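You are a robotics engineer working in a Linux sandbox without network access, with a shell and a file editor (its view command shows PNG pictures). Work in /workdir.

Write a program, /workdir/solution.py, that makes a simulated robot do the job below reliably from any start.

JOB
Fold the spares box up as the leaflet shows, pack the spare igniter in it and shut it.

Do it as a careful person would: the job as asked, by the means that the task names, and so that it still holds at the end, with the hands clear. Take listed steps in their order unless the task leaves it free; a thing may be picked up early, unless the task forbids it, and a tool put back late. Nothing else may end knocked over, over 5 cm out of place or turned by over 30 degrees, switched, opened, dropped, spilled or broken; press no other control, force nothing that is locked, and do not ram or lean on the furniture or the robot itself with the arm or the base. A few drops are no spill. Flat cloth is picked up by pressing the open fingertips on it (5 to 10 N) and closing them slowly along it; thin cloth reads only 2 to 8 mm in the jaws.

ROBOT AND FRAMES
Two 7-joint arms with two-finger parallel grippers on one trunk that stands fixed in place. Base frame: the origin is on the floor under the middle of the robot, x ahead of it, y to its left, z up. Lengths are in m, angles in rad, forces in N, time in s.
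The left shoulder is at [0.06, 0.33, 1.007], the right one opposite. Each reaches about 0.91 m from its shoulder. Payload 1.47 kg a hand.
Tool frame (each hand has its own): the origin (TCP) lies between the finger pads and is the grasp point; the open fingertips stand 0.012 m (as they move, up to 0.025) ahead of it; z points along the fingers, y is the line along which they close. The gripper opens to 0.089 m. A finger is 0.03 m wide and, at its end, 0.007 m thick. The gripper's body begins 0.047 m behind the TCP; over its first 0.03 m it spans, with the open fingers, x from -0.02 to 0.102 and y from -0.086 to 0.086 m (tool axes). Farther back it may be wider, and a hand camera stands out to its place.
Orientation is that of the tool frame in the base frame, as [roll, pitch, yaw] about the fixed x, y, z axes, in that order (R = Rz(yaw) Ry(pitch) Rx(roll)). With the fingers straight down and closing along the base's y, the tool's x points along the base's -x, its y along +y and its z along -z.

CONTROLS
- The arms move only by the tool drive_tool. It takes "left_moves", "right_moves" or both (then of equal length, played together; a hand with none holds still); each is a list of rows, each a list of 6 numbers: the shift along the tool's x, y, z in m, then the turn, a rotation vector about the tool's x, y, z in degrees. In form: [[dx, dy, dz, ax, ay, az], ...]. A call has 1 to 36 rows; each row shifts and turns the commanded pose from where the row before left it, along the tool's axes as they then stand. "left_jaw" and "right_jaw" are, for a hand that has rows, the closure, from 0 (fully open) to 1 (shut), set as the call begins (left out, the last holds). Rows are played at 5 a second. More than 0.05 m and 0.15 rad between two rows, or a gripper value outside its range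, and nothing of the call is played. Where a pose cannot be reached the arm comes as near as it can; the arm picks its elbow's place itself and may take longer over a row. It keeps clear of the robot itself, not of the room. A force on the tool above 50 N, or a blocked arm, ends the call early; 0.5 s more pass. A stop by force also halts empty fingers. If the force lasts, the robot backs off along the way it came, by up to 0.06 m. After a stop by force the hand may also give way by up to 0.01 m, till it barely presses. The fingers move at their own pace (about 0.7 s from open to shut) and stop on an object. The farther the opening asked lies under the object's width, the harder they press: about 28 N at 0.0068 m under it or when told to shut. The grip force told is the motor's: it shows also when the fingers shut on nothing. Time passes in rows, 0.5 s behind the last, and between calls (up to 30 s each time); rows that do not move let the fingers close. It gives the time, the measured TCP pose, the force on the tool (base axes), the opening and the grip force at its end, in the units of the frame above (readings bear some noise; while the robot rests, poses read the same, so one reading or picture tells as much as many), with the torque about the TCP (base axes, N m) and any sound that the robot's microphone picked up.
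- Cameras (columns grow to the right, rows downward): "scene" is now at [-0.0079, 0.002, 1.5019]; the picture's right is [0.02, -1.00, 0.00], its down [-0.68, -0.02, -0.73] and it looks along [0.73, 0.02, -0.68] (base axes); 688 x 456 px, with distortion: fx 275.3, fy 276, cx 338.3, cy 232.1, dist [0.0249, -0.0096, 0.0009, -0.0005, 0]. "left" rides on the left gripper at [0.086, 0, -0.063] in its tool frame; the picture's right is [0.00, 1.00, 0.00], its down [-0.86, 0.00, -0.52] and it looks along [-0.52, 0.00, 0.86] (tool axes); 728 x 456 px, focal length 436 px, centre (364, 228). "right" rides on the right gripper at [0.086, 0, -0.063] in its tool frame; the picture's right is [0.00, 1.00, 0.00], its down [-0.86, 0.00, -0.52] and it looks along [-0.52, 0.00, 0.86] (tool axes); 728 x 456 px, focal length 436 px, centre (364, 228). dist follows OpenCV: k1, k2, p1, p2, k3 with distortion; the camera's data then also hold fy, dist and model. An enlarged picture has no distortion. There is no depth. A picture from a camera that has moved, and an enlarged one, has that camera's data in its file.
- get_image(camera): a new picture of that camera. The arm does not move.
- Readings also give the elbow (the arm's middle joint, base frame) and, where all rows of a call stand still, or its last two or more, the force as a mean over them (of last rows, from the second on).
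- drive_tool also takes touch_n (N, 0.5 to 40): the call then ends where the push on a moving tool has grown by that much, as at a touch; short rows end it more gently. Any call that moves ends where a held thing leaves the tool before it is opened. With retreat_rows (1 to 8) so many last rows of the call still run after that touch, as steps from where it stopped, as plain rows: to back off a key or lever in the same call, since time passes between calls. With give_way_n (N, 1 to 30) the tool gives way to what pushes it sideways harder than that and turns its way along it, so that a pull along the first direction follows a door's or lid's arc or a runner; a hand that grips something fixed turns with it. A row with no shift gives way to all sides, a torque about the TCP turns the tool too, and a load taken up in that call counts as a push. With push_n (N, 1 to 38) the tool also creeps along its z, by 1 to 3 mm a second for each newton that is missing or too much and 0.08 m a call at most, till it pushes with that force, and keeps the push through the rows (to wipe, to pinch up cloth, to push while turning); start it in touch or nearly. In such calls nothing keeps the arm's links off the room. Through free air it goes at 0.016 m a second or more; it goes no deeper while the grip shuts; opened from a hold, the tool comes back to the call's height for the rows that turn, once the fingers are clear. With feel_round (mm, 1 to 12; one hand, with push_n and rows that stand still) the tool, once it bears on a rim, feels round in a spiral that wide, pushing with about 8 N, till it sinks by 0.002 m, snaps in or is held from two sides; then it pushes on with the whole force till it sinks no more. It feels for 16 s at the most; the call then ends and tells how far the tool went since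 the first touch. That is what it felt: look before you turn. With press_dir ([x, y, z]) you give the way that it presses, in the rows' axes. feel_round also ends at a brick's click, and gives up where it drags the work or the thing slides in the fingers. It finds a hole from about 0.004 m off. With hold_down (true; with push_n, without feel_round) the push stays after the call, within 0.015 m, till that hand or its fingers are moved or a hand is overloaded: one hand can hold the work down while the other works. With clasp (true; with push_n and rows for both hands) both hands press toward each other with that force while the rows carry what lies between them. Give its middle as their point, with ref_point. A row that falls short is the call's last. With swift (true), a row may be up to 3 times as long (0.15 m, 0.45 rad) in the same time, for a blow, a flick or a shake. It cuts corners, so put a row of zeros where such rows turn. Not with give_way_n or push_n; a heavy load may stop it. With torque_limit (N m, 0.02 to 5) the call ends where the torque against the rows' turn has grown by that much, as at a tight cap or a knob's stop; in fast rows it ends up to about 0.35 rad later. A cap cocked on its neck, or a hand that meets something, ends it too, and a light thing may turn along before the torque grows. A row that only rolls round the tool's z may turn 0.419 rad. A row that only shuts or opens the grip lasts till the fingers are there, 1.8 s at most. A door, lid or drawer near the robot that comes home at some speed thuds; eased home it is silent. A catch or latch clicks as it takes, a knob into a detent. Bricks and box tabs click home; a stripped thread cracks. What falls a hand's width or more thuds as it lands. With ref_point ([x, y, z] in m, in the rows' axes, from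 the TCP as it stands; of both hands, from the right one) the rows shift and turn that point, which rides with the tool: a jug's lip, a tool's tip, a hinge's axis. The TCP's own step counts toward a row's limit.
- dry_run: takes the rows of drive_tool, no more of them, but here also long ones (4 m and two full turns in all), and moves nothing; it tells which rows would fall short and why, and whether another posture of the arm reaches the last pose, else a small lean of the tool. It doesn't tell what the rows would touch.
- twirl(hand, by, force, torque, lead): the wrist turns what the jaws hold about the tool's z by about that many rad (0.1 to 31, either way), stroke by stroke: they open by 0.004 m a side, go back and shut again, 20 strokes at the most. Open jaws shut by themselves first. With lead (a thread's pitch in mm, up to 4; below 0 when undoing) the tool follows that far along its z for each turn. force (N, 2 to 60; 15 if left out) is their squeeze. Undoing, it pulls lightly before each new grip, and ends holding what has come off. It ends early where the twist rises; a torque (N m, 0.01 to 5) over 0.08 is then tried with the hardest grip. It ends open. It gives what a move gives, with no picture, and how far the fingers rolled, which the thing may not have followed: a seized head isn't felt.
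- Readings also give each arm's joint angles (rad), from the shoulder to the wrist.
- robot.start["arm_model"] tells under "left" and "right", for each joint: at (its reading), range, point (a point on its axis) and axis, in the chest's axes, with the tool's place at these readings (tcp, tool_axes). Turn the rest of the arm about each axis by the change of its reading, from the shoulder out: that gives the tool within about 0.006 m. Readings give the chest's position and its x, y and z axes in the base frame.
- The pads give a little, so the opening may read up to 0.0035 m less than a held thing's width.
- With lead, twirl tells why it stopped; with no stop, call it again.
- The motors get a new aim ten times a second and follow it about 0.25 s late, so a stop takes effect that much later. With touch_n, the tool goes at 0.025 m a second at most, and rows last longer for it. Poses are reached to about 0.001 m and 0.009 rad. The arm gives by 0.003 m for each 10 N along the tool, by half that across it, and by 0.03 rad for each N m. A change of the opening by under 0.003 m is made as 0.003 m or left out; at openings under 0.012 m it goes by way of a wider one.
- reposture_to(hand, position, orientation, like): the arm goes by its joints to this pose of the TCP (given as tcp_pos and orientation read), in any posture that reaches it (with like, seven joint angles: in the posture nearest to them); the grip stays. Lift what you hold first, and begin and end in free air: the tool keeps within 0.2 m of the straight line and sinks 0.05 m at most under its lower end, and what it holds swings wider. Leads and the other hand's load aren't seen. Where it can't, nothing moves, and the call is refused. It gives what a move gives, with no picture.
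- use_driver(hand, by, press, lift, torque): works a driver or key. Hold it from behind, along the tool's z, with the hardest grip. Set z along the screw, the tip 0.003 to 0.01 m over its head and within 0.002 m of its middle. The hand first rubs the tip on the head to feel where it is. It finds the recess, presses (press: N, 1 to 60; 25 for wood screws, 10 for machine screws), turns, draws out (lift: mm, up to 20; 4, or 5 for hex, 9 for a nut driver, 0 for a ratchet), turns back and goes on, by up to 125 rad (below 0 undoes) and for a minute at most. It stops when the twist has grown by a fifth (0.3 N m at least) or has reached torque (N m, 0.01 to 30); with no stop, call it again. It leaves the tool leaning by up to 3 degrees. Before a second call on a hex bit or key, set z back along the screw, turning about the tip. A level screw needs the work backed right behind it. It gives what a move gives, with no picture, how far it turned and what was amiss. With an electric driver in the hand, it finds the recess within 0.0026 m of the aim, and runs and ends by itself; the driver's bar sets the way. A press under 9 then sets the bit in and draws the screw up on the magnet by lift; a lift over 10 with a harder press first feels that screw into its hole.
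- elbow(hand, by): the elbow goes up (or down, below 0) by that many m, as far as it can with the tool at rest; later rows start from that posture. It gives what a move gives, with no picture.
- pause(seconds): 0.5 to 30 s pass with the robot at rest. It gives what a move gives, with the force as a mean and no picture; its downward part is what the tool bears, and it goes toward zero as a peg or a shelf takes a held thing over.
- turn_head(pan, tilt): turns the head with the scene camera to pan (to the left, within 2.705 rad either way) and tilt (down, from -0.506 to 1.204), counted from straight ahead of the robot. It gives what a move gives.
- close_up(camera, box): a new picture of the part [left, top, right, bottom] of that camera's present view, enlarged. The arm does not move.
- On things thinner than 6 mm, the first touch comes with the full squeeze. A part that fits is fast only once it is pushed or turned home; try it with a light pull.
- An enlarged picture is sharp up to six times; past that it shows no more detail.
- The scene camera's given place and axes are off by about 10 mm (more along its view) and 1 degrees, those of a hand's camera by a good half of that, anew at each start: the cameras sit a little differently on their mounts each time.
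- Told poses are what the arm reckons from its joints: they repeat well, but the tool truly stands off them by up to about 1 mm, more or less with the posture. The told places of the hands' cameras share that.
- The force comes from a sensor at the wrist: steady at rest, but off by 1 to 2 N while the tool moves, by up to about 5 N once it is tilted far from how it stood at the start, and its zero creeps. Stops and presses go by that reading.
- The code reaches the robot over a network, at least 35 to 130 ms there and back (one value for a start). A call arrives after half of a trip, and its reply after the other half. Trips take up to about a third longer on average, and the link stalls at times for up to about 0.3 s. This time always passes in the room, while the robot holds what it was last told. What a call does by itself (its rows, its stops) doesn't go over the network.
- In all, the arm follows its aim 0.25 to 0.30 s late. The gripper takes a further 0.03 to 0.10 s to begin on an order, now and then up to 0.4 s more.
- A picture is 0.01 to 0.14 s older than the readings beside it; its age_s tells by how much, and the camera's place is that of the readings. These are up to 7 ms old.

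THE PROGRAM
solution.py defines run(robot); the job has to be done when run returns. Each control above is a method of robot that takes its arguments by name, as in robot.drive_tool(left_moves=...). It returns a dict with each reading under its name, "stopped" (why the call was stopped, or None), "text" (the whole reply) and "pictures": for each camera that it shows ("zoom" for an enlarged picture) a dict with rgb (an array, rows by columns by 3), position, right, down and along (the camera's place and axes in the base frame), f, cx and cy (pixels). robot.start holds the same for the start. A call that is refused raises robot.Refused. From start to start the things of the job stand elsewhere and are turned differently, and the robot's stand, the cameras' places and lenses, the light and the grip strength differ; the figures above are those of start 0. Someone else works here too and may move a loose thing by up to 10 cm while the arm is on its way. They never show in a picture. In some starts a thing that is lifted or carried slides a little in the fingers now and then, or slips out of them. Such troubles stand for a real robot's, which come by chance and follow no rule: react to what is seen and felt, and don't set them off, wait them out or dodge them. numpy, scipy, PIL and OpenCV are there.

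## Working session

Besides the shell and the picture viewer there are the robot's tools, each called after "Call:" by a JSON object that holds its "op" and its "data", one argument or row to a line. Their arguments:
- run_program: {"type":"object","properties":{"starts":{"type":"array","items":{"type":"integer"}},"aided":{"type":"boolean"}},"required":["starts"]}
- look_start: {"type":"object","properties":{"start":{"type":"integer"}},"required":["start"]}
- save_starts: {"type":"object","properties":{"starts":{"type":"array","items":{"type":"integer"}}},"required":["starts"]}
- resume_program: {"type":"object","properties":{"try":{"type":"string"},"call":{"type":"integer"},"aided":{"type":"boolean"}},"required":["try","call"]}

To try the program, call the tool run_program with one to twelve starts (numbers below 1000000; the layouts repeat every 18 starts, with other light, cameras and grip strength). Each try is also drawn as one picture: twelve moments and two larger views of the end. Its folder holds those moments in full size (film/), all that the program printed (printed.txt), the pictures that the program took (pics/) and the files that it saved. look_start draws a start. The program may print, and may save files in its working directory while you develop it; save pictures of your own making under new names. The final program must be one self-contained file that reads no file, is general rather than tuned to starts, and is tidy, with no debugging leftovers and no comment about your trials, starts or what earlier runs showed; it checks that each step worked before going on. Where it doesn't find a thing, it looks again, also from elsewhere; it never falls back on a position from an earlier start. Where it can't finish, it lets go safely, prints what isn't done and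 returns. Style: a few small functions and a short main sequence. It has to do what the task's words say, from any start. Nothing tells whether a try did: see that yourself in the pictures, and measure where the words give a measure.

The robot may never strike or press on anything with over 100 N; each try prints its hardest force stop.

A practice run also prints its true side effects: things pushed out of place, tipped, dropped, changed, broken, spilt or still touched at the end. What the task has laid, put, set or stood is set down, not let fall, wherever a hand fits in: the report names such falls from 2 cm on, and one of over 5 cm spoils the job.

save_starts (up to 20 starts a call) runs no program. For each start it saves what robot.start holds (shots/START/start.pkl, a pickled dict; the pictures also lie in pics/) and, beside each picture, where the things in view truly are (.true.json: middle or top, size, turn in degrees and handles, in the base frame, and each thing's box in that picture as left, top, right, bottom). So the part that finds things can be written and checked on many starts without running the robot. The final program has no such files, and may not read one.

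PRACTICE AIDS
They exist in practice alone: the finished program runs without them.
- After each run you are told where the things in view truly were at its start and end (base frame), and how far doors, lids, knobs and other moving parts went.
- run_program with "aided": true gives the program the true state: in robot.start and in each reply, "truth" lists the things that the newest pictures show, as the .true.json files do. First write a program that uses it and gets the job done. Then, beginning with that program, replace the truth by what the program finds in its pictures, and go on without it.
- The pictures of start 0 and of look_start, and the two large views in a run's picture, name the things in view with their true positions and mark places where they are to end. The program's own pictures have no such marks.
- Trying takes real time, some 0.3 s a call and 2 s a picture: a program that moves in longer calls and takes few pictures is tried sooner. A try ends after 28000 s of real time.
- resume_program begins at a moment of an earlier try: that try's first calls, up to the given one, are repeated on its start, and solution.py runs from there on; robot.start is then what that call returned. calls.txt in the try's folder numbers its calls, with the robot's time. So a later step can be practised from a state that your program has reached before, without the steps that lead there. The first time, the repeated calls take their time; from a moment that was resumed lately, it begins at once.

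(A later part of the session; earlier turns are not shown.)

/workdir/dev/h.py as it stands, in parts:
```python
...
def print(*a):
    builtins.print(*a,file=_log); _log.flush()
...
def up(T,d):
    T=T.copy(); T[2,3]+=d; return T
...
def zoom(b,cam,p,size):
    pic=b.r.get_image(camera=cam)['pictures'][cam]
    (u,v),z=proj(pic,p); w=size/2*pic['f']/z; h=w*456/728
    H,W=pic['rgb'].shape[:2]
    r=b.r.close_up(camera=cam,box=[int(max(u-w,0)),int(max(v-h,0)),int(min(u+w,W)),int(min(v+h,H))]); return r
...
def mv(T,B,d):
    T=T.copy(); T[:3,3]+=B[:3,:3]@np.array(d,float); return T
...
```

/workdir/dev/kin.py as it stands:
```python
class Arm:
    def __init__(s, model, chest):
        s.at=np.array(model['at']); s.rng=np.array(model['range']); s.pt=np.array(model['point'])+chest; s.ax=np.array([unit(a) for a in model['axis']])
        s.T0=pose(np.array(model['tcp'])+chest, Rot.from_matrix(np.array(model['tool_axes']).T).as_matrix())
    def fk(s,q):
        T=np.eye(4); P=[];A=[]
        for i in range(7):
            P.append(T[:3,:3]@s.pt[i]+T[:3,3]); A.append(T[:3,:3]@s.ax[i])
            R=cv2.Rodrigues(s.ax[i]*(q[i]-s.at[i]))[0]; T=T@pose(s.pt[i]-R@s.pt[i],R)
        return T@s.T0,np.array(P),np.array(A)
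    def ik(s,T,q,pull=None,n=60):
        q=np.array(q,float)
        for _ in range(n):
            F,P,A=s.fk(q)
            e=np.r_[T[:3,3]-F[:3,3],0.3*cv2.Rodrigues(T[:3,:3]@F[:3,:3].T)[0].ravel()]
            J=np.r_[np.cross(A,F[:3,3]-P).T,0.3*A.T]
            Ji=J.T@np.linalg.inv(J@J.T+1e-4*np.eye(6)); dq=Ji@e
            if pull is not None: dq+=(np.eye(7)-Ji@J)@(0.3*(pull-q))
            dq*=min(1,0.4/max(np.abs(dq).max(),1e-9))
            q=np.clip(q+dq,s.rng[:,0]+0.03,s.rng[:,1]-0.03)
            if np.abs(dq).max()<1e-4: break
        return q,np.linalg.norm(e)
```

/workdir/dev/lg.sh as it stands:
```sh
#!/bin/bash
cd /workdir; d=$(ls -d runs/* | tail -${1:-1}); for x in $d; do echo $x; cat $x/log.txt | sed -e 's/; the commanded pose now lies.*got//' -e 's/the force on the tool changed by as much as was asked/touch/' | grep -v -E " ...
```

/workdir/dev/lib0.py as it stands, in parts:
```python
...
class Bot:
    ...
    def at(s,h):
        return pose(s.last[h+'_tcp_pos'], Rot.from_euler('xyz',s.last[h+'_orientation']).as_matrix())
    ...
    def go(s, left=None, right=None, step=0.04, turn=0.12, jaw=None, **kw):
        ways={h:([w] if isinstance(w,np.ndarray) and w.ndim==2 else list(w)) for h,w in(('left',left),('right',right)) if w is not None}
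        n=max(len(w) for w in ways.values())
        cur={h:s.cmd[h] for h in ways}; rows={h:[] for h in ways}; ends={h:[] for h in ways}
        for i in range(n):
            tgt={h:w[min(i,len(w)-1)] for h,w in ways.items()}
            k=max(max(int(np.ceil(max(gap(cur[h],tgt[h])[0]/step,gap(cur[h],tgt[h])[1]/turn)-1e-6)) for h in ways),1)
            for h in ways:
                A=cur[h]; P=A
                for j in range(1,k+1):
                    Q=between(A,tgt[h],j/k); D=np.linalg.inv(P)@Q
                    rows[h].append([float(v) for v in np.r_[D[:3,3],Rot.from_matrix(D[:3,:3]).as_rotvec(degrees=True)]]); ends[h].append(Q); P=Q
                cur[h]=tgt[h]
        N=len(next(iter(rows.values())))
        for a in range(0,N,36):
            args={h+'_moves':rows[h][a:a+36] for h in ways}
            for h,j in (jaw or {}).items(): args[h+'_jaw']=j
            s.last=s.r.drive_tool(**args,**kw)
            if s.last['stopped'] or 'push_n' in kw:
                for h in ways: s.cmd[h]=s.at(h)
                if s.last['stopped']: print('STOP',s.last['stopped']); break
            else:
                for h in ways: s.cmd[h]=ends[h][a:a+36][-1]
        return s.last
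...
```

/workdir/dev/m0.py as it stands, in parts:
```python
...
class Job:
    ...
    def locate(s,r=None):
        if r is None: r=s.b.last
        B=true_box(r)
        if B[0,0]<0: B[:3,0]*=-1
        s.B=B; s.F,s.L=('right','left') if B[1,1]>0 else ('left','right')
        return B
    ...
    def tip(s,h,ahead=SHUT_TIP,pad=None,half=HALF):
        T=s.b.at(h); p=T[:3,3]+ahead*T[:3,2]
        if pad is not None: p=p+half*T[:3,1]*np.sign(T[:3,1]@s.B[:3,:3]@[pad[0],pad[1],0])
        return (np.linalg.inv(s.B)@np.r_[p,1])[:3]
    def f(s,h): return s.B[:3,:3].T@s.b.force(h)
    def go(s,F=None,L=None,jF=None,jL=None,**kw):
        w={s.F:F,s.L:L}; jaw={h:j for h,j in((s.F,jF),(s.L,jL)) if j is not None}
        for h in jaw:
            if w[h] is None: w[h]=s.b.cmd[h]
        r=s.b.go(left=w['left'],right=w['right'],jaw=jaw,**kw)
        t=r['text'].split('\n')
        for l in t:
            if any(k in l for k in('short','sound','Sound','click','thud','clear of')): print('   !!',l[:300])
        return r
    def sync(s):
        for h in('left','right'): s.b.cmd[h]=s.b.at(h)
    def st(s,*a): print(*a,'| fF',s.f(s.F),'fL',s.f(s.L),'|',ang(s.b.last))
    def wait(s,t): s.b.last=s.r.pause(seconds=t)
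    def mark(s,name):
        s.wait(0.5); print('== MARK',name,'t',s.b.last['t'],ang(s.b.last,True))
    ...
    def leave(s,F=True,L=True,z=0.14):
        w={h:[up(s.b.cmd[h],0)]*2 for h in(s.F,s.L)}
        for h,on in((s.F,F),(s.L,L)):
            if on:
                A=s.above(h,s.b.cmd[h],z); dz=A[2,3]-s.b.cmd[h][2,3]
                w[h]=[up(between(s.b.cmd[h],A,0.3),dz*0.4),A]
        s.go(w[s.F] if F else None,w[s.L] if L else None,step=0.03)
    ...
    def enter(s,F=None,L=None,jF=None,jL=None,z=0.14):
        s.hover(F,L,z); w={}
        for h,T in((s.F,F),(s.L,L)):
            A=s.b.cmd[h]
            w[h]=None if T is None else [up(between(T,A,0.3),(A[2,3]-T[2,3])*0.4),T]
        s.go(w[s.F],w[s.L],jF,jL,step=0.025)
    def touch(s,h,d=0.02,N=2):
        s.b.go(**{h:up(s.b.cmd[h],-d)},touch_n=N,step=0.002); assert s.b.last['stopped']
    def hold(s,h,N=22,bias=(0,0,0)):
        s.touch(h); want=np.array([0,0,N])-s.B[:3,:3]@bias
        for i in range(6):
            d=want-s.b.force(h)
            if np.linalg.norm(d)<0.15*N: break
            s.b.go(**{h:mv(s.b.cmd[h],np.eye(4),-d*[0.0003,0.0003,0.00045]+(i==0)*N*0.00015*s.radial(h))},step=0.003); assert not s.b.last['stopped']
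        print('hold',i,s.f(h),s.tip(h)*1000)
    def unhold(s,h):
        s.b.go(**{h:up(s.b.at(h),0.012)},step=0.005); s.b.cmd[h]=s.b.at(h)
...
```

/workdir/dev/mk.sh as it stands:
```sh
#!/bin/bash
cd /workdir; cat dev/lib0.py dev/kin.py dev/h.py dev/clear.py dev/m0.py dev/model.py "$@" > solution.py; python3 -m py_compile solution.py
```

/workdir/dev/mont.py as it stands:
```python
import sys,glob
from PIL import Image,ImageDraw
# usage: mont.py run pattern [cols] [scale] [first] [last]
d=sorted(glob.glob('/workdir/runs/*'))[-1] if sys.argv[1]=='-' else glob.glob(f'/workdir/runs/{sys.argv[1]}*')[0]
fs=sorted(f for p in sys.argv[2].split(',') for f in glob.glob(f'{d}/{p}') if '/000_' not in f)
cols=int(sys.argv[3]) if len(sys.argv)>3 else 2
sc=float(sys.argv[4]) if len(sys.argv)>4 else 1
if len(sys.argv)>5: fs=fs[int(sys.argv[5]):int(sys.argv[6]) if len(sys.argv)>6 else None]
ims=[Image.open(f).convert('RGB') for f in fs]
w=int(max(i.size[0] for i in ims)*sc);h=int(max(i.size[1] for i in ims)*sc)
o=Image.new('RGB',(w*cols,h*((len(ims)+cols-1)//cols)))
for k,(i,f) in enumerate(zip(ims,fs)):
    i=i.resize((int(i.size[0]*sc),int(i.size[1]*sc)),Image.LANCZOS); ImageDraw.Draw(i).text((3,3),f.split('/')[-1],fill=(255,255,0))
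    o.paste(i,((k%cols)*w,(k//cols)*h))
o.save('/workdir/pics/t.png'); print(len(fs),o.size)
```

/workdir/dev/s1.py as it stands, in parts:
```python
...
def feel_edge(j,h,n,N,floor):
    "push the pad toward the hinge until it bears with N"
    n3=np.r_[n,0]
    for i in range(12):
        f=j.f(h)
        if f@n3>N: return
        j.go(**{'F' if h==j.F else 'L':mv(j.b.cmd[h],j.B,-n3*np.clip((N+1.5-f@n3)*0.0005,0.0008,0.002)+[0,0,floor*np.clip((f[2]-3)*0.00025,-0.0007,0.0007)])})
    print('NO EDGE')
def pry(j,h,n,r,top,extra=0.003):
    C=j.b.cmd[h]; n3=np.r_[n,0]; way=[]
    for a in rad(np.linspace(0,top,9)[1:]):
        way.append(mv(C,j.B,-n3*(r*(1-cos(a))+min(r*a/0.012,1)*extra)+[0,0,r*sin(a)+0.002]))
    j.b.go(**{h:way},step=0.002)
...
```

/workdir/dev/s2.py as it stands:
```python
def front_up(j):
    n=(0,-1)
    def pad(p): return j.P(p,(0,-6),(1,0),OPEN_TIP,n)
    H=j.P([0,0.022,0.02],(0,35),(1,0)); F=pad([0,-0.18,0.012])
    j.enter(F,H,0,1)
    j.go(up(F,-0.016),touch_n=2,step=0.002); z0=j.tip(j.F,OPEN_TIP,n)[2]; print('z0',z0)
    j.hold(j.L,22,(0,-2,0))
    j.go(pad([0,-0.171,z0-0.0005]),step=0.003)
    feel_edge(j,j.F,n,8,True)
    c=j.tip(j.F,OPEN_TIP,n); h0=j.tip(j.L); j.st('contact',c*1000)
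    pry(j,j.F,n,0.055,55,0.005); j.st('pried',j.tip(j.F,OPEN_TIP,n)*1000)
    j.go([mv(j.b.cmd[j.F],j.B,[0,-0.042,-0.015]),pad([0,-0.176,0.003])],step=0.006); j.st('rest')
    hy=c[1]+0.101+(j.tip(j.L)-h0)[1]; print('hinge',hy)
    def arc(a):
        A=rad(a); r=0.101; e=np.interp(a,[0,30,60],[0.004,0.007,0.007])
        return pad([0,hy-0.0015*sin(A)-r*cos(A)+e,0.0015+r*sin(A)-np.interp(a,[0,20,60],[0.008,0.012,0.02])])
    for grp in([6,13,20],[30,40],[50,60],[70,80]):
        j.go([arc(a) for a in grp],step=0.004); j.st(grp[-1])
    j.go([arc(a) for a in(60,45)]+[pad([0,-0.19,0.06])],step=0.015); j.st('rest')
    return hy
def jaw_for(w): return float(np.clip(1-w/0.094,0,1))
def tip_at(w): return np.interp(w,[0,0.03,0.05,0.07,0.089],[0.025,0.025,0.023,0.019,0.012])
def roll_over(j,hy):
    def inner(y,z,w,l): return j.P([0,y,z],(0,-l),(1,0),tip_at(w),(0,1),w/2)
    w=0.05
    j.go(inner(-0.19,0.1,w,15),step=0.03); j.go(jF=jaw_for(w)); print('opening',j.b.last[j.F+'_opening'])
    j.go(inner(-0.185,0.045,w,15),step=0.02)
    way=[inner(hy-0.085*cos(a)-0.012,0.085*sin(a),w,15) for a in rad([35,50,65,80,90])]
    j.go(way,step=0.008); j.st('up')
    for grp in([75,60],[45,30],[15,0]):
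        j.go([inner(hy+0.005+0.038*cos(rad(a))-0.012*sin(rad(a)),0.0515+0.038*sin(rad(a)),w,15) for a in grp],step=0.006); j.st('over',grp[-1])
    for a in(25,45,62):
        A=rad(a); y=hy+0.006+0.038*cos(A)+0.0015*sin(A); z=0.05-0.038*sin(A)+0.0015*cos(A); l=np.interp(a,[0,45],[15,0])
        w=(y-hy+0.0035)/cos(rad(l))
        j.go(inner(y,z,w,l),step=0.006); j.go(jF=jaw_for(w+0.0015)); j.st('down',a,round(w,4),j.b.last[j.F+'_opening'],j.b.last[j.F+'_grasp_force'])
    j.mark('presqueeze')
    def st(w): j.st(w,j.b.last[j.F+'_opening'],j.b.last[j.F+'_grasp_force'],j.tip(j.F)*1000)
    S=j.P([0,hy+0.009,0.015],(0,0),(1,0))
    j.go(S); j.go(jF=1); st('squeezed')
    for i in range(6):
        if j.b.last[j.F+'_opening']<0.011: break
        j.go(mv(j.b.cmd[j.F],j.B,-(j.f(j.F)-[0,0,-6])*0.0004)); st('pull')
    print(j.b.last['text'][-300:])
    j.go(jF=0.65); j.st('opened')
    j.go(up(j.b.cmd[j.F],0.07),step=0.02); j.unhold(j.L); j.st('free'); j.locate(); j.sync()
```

Call:
{"op": "resume_program", "data": {
  "try": "025_start8",
  "call": 168,
  "aided": true
}}

```text
start 8: the program ran to its end; ended at 370 s after 18 calls; force stops 0; side effects: spares is still touched; spares front is still touched; spares inner is still touched; picture: runs/026_start8/film.png
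truly, at the start (base frame, m): spares box middle [0.561, 0.11, 0.741], turned 14.0 degrees; spare igniter middle [0.523, -0.232, 0.756], turned -156.0 degrees; spares box inside top [0.56, 0.111, 0.743], turned 14.0 degrees; spares box back wall middle [0.539, 0.198, 0.741], turned to -0.0 degrees (shut 90.0, open 0.0); spares box left back ear middle [0.432, 0.171, 0.741], turned to 0.0 degrees (shut 90.0, open 0.0); spares box lid middle [0.519, 0.281, 0.741], turned to -0.0 degrees (shut 90.0, open 0.0); spares box left lid wing middle [0.421, 0.26, 0.741], turned to 0.0 degrees (shut 90.0, open 0.0); spares box left side middle [0.453, 0.083, 0.741], turned to 0.0 degrees (shut 90.0, open 0.0); spares box lid flap middle [0.499, 0.36, 0.741], turned to 0.0 degrees (shut 90.0, open 0.0); spares box right back ear middle [0.646, 0.224, 0.741], turned to 0.0 degrees (shut 90.0, open 0.0); spares box right lid wing middle [0.615, 0.308, 0.741], turned to 0.0 degrees (shut 90.0, open 0.0); spares box right side middle [0.668, 0.136, 0.741], turned to 0.0 degrees (shut 90.0, open 0.0); spares box front wall middle [0.582, 0.022, 0.741], turned to -0.0 degrees (shut 90.0, open 0.0); spares box left front ear middle [0.475, -0.006, 0.741], turned to -0.0 degrees (shut 90.0, open 0.0); spares box wall top middle [0.589, -0.005, 0.741], turned to -0.0 degrees (shut 90.0, open 0.0); spares box inner wall middle [0.595, -0.031, 0.741], turned to 0.0 degrees (shut 90.0, open 0.0)
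truly, at the end (base frame, m): spares box middle [0.487, 0.042, 0.746], turned 0.0 degrees; spare igniter middle [0.523, -0.232, 0.756], turned -156.0 degrees; spares box inside top [0.487, 0.044, 0.748], turned 0.0 degrees; spares box wall top middle [0.488, -0.018, 0.8], turned to 75.9 degrees (shut 90.0, open 0.0); spares box inner wall middle [0.488, -0.012, 0.777], turned to 93.8 degrees (shut 90.0, open 0.0); spares box front wall middle [0.488, -0.023, 0.776], turned to 88.9 degrees (shut 90.0, open 0.0); spares box left front ear middle [0.43, -0.02, 0.776], turned to 89.5 degrees (shut 90.0, open 0.0); spares box back wall middle [0.487, 0.133, 0.741], turned to 4.4 degrees (shut 90.0, open 0.0); spares box right front ear middle [0.545, -0.019, 0.775], turned to 89.5 degrees (shut 90.0, open 0.0); spares box right back ear middle [0.547, 0.109, 0.766], turned to 86.3 degrees (shut 90.0, open 0.0); spares box left back ear middle [0.427, 0.108, 0.766], turned to 86.9 degrees (shut 90.0, open 0.0); spares box right side middle [0.574, 0.044, 0.77], turned to 89.3 degrees (shut 90.0, open 0.0); spares box left side middle [0.4, 0.043, 0.77], turned to 89.1 degrees (shut 90.0, open 0.0); spares box lid middle [0.486, 0.218, 0.742], turned to -0.1 degrees (shut 90.0, open 0.0); spares box right lid wing middle [0.586, 0.222, 0.742], turned to 0.2 degrees (shut 90.0, open 0.0); spares box left lid wing middle [0.386, 0.221, 0.742], turned to 0.1 degrees (shut 90.0, open 0.0)
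truly, parts that move: spares box back wall turns from 90 (shut) to 0 (open) degrees: -0 at the start, -0 to 4.4 on the way, 4.4 at the end; spares box left back ear turns from 90 (shut) to 0 (open) degrees: 0 at the start, 0 to 86.9 on the way, 86.9 at the end; spares box lid turns from 90 (shut) to 0 (open) degrees: -0 at the start, -0.1 to -0 on the way, -0.1 at the end; spares box left lid wing turns from 90 (shut) to 0 (open) degrees: 0 at the start, 0 to 0.1 on the way, 0.1 at the end; spares box left side turns from 90 (shut) to 0 (open) degrees: 0 at the start, 0 to 90.6 on the way, 89.1 at the end; spares box lid flap turns from 90 (shut) to 0 (open) degrees: 0 at the start, 0 to 0.1 on the way, 0.1 at the end; spares box right back ear turns from 90 (shut) to 0 (open) degrees: 0 at the start, 0 to 86.4 on the way, 86.3 at the end; spares box right lid wing turns from 90 (shut) to 0 (open) degrees: 0 at the start, 0 to 0.2 on the way, 0.2 at the end
```

```bash
cd /workdir && dev/lg.sh | cut -c1-200 | grep -v ': touch$'; python3 dev/mont.py - 'pics/*zoom*.png' 2 1
```

```text
runs/026_start8
start 0.03 3.6 [ -1.2 -66.8  19.1] | fF [1.4 1.  3.6] fL [-1.4  3.2 20.8] | rbe=86 lbe=87 rfe=90 lfe=90 RS=91 LS=91 FW=90 WT=98 IW=46 | [0.487, 0.042, 0.741] 0.0 0
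closer 0.0232 3.7 [ -0.9 -70.   18.5] | fF [-0.1 -3.   4.1] fL [-1.5  3.2 21.1] | IW=56 | [0.487, 0.042, 0.741] 0.0 0
null 0.0232 4.1 [ -0.9 -70.   18.5] | fF [ 0.9 -1.4  2.3] fL [-1.4  3.  21.1] |  | [0.487, 0.042, 0.741] 0.0 0
squeezed 0.0212 21.5 [ -0.9 -71.5  18.5] | fF [-0.7 -4.1  4.6] fL [-1.5  3.2 20.9] | WT=96 IW=62 | [0.487, 0.042, 0.741] 0.0 0
null 0.0208 20.0 [ -1.  -72.   18.8] | fF [ 1.7 -1.7  0.4] fL [ 0.1  1.  20.1] | IW=64 | [0.487, 0.042, 0.741] 0.0 0
pull 4 0.0204 19.9 [ -1.1 -72.1  19.1] | fF [-0.6 -2.1 -3.8] fL [-0.3  1.1 20.4] |  | [0.487, 0.042, 0.742] 0.0 0
None
pull 8 0.02 18.7 [ -0.9 -72.1  19.9] | fF [ 0.   0.3 -6.2] fL [-1.   1.3 22.1] | WT=93 IW=68 | [0.487, 0.042, 0.742] 0.0 1
None
pull 12 0.0176 22.8 [ -0.7 -72.9  23.9] | fF [ 0.7 -0.6 -7.3] fL [-1.6  1.7 23.9] | BW=2 LS=89 WT=85 IW=80 | [0.487, 0.042, 0.744] 0.0 2
None
pull 16 0.0156 20.3 [ -0.6 -72.8  28.7] | fF [ 1.7  0.8 -9.5] fL [-2.7  2.3 26.9] | BW=4 RS=89 WT=77 IW=92 | [0.487, 0.042, 0.746] 0.0 4
None
waited 0.0149 20.0 [ -0.6 -73.   28.9] | fF [ 2.2 -0.2 -8.9] fL [-2.9  2.4 26.9] | IW=94 | [0.487, 0.042, 0.746] 0.0 4
2 (1376, 452)
```

View /workdir/pics/t.png

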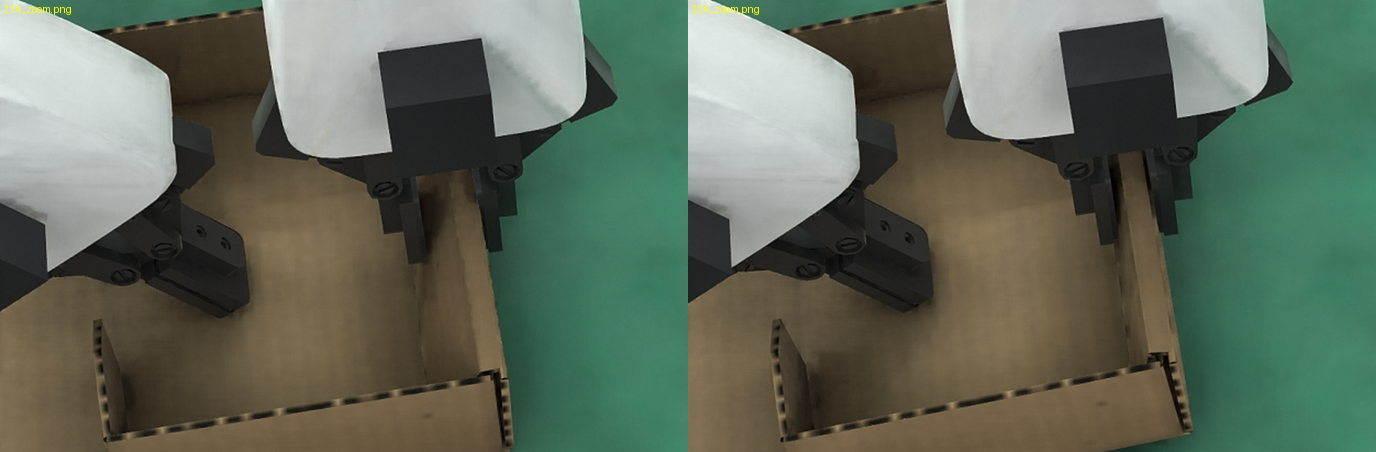

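```bash
cd /workdir && python3 - <<'EOF'
s=open('dev/s2.py').read()
s=s[:s.index("    for a in(25,45,62)")]
s+='''    def st(w): j.st(w,j.b.last[j.F+'_opening'],j.b.last[j.F+'_grasp_force'],j.tip(j.F)*1000)
    j.go([inner(hy+0.043,0.035,w,8),inner(hy+0.043,0.026,w,0)],step=0.006); st('down')
    w=0.036
    j.go(inner(hy+0.034,0.018,w,0),step=0.006); j.go(jF=jaw_for(w+0.0015)); st('closer')
    j.go(inner(hy+0.032,0.0055,w,0),step=0.004); st('low')
    j.go(jF=jaw_for(0.028)); j.go(inner(hy+0.024,0.0055,0.027,0),step=0.004); st('low2')
    j.mark('presqueeze')
    j.go(jF=1); j.go(jF=1); st('squeezed'); j.bear(j.L,[0,0,22]); j.bear(j.F,[0,0,0]); st('null')
    for want in([0,6,0],[0,12,0],[0,12,-4],[0,12,-4],[0,15,-6],[0,15,-6]):
        if j.b.last[j.F+'_opening']<0.0095: break
        j.bear(j.F,want,2); st('pull %s'%want)
    j.bear(j.F,[0,0,0]); st('null')
    print(j.b.last['text'][-200:])
    j.go(jF=0.65); j.st('opened')
    j.go(up(j.b.at(j.F),0.07),step=0.02); j.unhold(j.L); j.st('free'); j.locate(); j.sync()
'''
open('dev/s2.py','w').write(s)
s=open('dev/m0.py').read()
s=s.replace("    def unhold","""    def bear(s,h,want,n=5,tol=2.5):
        for i in range(n):
            d=s.f(h)-want
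            if np.linalg.norm(d)<tol: break
            s.b.go(**{h:mv(s.b.cmd[h],s.B,np.clip(d*0.00035,-0.005,0.005))})
    def unhold""")
open('dev/m0.py','w').write(s)
s=open('dev/lib0.py').read()
s=s.replace("            if s.last['stopped'] or","            for l in s.last['text'].split('\\n'):\n                if any(k in l for k in('short','ound','click','thud','clear of')): print('   !!',l[:200])\n            if s.last['stopped'] or")
open('dev/lib0.py','w').write(s)
s=open('dev/m0.py').read()
a=s.index("        t=r['text']"); b=s.index("        return r\n",a)
open('dev/m0.py','w').write(s[:a]+s[b:])
EOF
cat > dev/e3.py <<'EOF'
def run(robot):
    j=Job(robot)
    hy=front_up(j); roll_over(j,hy)
    j.leave(); j.mark('front')
    zoom(j.b,'scene',j.B[:3,3]+[0,0.0,0.02],0.4)
EOF
dev/mk.sh dev/s1.py dev/s2.py dev/e3.py
```

```text
(no output)
```

Call:
{"op": "resume_program", "data": {
  "try": "023_start8",
  "call": 132,
  "aided": true
}}

```text
start 8: the program ran to its end; ended at 371 s after 52 calls; force stops 0; side effects: none; picture: runs/027_start8/film.png
truly, at the start (base frame, m): spares box middle [0.561, 0.11, 0.741], turned 14.0 degrees; spare igniter middle [0.523, -0.232, 0.756], turned -156.0 degrees; spares box inside top [0.56, 0.111, 0.743], turned 14.0 degrees; spares box back wall middle [0.539, 0.198, 0.741], turned to -0.0 degrees (shut 90.0, open 0.0); spares box left back ear middle [0.432, 0.171, 0.741], turned to 0.0 degrees (shut 90.0, open 0.0); spares box lid middle [0.519, 0.281, 0.741], turned to -0.0 degrees (shut 90.0, open 0.0); spares box left lid wing middle [0.421, 0.26, 0.741], turned to 0.0 degrees (shut 90.0, open 0.0); spares box left side middle [0.453, 0.083, 0.741], turned to 0.0 degrees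 (shut 90.0, open 0.0); spares box lid flap middle [0.499, 0.36, 0.741], turned to 0.0 degrees (shut 90.0, open 0.0); spares box right back ear middle [0.646, 0.224, 0.741], turned to 0.0 degrees (shut 90.0, open 0.0); spares box right lid wing middle [0.615, 0.308, 0.741], turned to 0.0 degrees (shut 90.0, open 0.0); spares box right side middle [0.668, 0.136, 0.741], turned to 0.0 degrees (shut 90.0, open 0.0); spares box front wall middle [0.582, 0.022, 0.741], turned to -0.0 degrees (shut 90.0, open 0.0); spares box left front ear middle [0.475, -0.006, 0.741], turned to -0.0 degrees (shut 90.0, open 0.0); spares box wall top middle [0.589, -0.005, 0.741], turned to -0.0 degrees (shut 90.0, open 0.0); spares box inner wall middle [0.595, -0.031, 0.741], turned to 0.0 degrees (shut 90.0, open 0.0)
truly, at the end (base frame, m): spares box middle [0.485, 0.043, 0.741], turned 0.0 degrees; spare igniter middle [0.523, -0.232, 0.756], turned -156.0 degrees; spares box inside top [0.485, 0.045, 0.743], turned 0.0 degrees; spares box wall top middle [0.485, -0.021, 0.79], turned to 79.0 degrees (shut 90.0, open 0.0); spares box inner wall middle [0.485, -0.017, 0.767], turned to 100.0 degrees (shut 90.0, open 0.0); spares box front wall middle [0.486, -0.024, 0.766], turned to 89.5 degrees (shut 90.0, open 0.0); spares box right front ear middle [0.543, -0.02, 0.766], turned to 89.6 degrees (shut 90.0, open 0.0); spares box left front ear middle [0.428, -0.021, 0.766], turned to 89.6 degrees (shut 90.0, open 0.0); spares box right back ear middle [0.545, 0.108, 0.766], turned to 86.3 degrees (shut 90.0, open 0.0); spares box back wall middle [0.485, 0.134, 0.742], turned to 0.0 degrees (shut 90.0, open 0.0); spares box left back ear middle [0.425, 0.107, 0.766], turned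 to 86.9 degrees (shut 90.0, open 0.0); spares box lid middle [0.484, 0.219, 0.742], turned to -0.0 degrees (shut 90.0, open 0.0); spares box right side middle [0.572, 0.043, 0.766], turned to 88.7 degrees (shut 90.0, open 0.0); spares box left side middle [0.398, 0.043, 0.766], turned to 88.6 degrees (shut 90.0, open 0.0); spares box right lid wing middle [0.584, 0.223, 0.742], turned to 0.2 degrees (shut 90.0, open 0.0); spares box left lid wing middle [0.385, 0.222, 0.742], turned to 0.1 degrees (shut 90.0, open 0.0)
truly, parts that move: spares box back wall turns from 90 (shut) to 0 (open) degrees: -0 at the start, -0 to 0.2 on the way, 0 at the end; spares box left back ear turns from 90 (shut) to 0 (open) degrees: 0 at the start, 0 to 86.9 on the way, 86.9 at the end; spares box lid turns from 90 (shut) to 0 (open) degrees: -0 at the start, -0.1 to -0 on the way, -0 at the end; spares box left lid wing turns from 90 (shut) to 0 (open) degrees: 0 at the start, 0 to 0.1 on the way, 0.1 at the end; spares box left side turns from 90 (shut) to 0 (open) degrees: 0 at the start, 0 to 90.5 on the way, 88.6 at the end; spares box lid flap turns from 90 (shut) to 0 (open) degrees: 0 at the start, 0 to 0.1 on the way, 0.1 at the end; spares box right back ear turns from 90 (shut) to 0 (open) degrees: 0 at the start, 0 to 86.4 on the way, 86.3 at the end; spares box right lid wing turns from 90 (shut) to 0 (open) degrees: 0 at the start, 0 to 0.2 on the way, 0.2 at the end
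```

```bash
cd /workdir && dev/lg.sh | cut -c1-200 | grep -v ': touch$' | sed -n '/over 0/,$p'
```

```text
over 0 | fF [-0.3 -0.9  3.5] fL [-1.6  3.6 21. ] | rfe=98 lfe=98 LS=86 FW=91 WT=73 IW=16 | [0.487, 0.042, 0.741] 0.0 0
   CLEAR -0 mm part 5 way 2
down 0.0492 1.7 [  0.3 -42.8  25.4] | fF [0.1 0.3 4.7] fL [-1.1  3.4 20.1] | rfe=93 lfe=93 RS=91 LS=90 WT=98 IW=21 | [0.487, 0.042, 0.741] 0.0 0
   CLEAR -2 mm part 4 way 1
   CLEAR 1 mm part 4 way 1
closer 0.0369 3.1 [  0.9 -47.7  19.8] | fF [-0.2 -3.2  6.7] fL [-1.2  3.4 20.5] | IW=38 | [0.487, 0.042, 0.741] 0.0 0
   CLEAR -1 mm part 4 way 1
low 0.0384 6.0 [  2.6 -46.9  14.5] | fF [-5.2 -6.8 18.4] fL [-0.3  3.3 20.2] |  | [0.487, 0.042, 0.741] 0.0 0
   CLEAR 2 mm part 4 way 1
low2 0.0276 3.3 [  2.5 -52.2   7.2] | fF [ 2.4 -0.8  3.6] fL [-1.3  3.4 20.7] | rfe=90 lfe=90 IW=58 | [0.487, 0.042, 0.741] 0.0 0
== MARK presqueeze t 355.3 BW=0 LID=0 rbe=86 lbe=87 rfe=90 lfe=90 rw=0 lw=0 RS=91 LS=90 FW=90 WT=98 IW=58 | [0.487, 0.042, 0.741] 0.0 0
squeezed 0.0244 20.3 [  2.4 -54.    7.4] | fF [ 1.4 -4.7  4.5] fL [-1.2  3.4 20.6] | WT=93 IW=67 | [0.487, 0.042, 0.741] 0.0 0
null 0.0184 15.9 [  2.5 -57.1   7.8] | fF [ 1.6 -1.6 -0.7] fL [-0.7  1.5 22. ] | RS=88 LS=88 WT=78 IW=91 | [0.487, 0.042, 0.741] 0.0 0
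pull [0, 6, 0] 0.0092 19.8 [  2.5 -61.7   7.6] | fF [-1.5  0.2 -1. ] fL [-0.6  1.4 22.2] | WT=71 IW=109 | [0.487, 0.042, 0.741] 0.0 0
null 0.0092 19.8 [  2.5 -61.7   7.6] | fF [-1.5  0.2 -1. ] fL [-0.6  1.4 22.2] |  | [0.487, 0.042, 0.741] 0.0 0
joints allow a turn about the tool's z of: [3.142, -4.363]
opened | fF [ 0.1  0.4 -0.3] fL [-0.6  1.3 21.9] | WT=78 IW=101 | [0.487, 0.042, 0.741] 0.0 0
free | fF [ 0.3  0.1 -0.5] fL [0.6 0.2 0.6] |  | [0.485, 0.043, 0.741] 0.0 0
== MARK front t 370.8 BW=0 LID=0 rbe=86 lbe=87 rfe=90 lfe=90 rw=0 lw=0 RS=89 LS=89 FW=90 WT=79 IW=100 | [0.485, 0.043, 0.741] 0.0 0
```

```bash
cd /workdir
python3 - <<'EOF'
s=open('dev/s2.py').read()
s=s.replace("j.P([0,0.022,0.02],(0,35),(1,0))","j.P([0,0.026,0.02],(0,38),(1,0))").replace("j.P([0,y,z],(0,-l),(1,0)","j.P([0.03,y,z],(0,-l),(1,0)")
open('dev/s2.py','w').write(s)
EOF
cat > dev/s3.py <<'EOF'
def seat(j):
    T=j.P([0,-0.0635,0.065],(0,0),(1,0)); j.enter(F=T,jF=1); j.touch(j.F); j.st('touch',j.tip(j.F)*1000)
    for N in(8,16,24): j.bear(j.F,[0,0,N],3); j.st('seat',j.tip(j.F)*1000)
    j.wait(12); j.unhold(j.F); j.st('seated'); j.locate()
def tuck(j,o,n,cam,H,top,w=0.0887,late=(0,0),l0=6):
    "fold a lid panel (hinge point o, outward n) with the L hand"
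    o=np.array(o,float); n=np.array(n,float); R=0.041; h=j.L
    def pad(d,z,u=0): return j.P(np.r_[o+n*d,z],n*l0+np.array(late)*u,cam,tip_at(w),n,w/2)
    def tip(): p=j.tip(h,tip_at(w),n,w/2); return np.array([(p[:2]-o)@n,p[2]])
    P=pad(R+0.011,0.012)
    j.enter(H,P,1,jaw_for(w) if w<0.08 else 0)
    floor=bool(j.go(L=up(P,-0.016),touch_n=2,step=0.002)['stopped']); z0=tip()[1]; print('z0',z0)
    j.hold(j.F,22,np.r_[2*n,0])
    j.go(L=pad(R+0.004,z0-0.0005),step=0.003)
    feel_edge(j,h,n,10,floor)
    c=tip(); h0=j.tip(j.F); j.st('contact',c*1000)
    pry(j,h,n,R,42); j.st('pried',tip()*1000)
    j.go(L=[mv(j.b.cmd[h],j.B,np.r_[0.03*n,-0.012]),pad(R+0.006,0.003)],step=0.006); j.st('rest')
    hx=c[0]-R+(j.tip(j.F)-h0)[:2]@n; print('hinge',hx)
    def arc(a):
        A=rad(a); r=np.interp(a,[80,95],[R,R-0.009]); e=np.interp(a,[45,80],[0.0045,0.001]); u=np.interp(a,[50,110],[0,1])
        return pad(hx+0.0015*sin(A)+r*cos(A)-e,0.0015+r*sin(A)-0.0015*cos(A)-np.interp(a,[0,40,80,95],[0.005,0.009,0.009,0]),u)
    for grp in([10,20,30,40,50,60],[70,80,95,110,125],[140,150,top]):
        j.go(L=[arc(a) for a in grp],step=0.003); j.st(grp[-1])
    j.wait(12); j.st('held')
    j.go(L=[arc(a) for a in(150,135,120,105,90)]+[mv(arc(90),j.B,np.r_[0.015*n,0]),mv(arc(90),j.B,np.r_[0.015*n,0.04])],step=0.01); j.st('released')
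    j.unhold(j.F); j.locate(); j.sync()
def lid_parts(j,flap=168,wing=160):
    tuck(j,(0.02,0.238),(0,1),(1,0),j.P([-0.02,0.158,0.02],(0,-27),(0,-1)),flap,0.04,(0,17),9); j.mark('flap')
    for s in(-1,1):
        tuck(j,(s*0.082,0.19),(s,0),(0,1),j.P([-0.015*s,0.155,0.02],(0,-27),(0,-1)),wing,late=(0,14)); j.mark('wing')
EOF
cat > dev/e3.py <<'EOF'
def run(robot):
    j=Job(robot)
    seat(j); j.mark('seated')
    lid_parts(j)
    j.leave(); j.mark('lid parts')
    zoom(j.b,'scene',j.B[:3,3]+[0,0.08,0.02],0.5)
EOF
dev/mk.sh dev/s1.py dev/s2.py dev/s3.py dev/e3.py; grep pause runs/027_start8/calls.txt | tail -1
```

```text
182 370.8 s pause
```

```bash
cd /workdir && ls dev && wc -l dev/*.py
```

```text
clear.py
e1.py
e2.py
e3.py
e4.py
h.py
kin.py
lg.sh
lib0.py
m0.py
mk.sh
model.py
mont.py
s1.py
s2.py
s3.py
t1.py
t2.py
t3.py
top.py
   27 dev/clear.py
   33 dev/e1.py
   12 dev/e2.py
    6 dev/e3.py
   12 dev/e4.py
   68 dev/h.py
   22 dev/kin.py
   54 dev/lib0.py
   92 dev/m0.py
    1 dev/model.py
   15 dev/mont.py
   68 dev/s1.py
   46 dev/s2.py
   31 dev/s3.py
    9 dev/t1.py
   20 dev/t2.py
   15 dev/t3.py
   17 dev/top.py
  548 total
```

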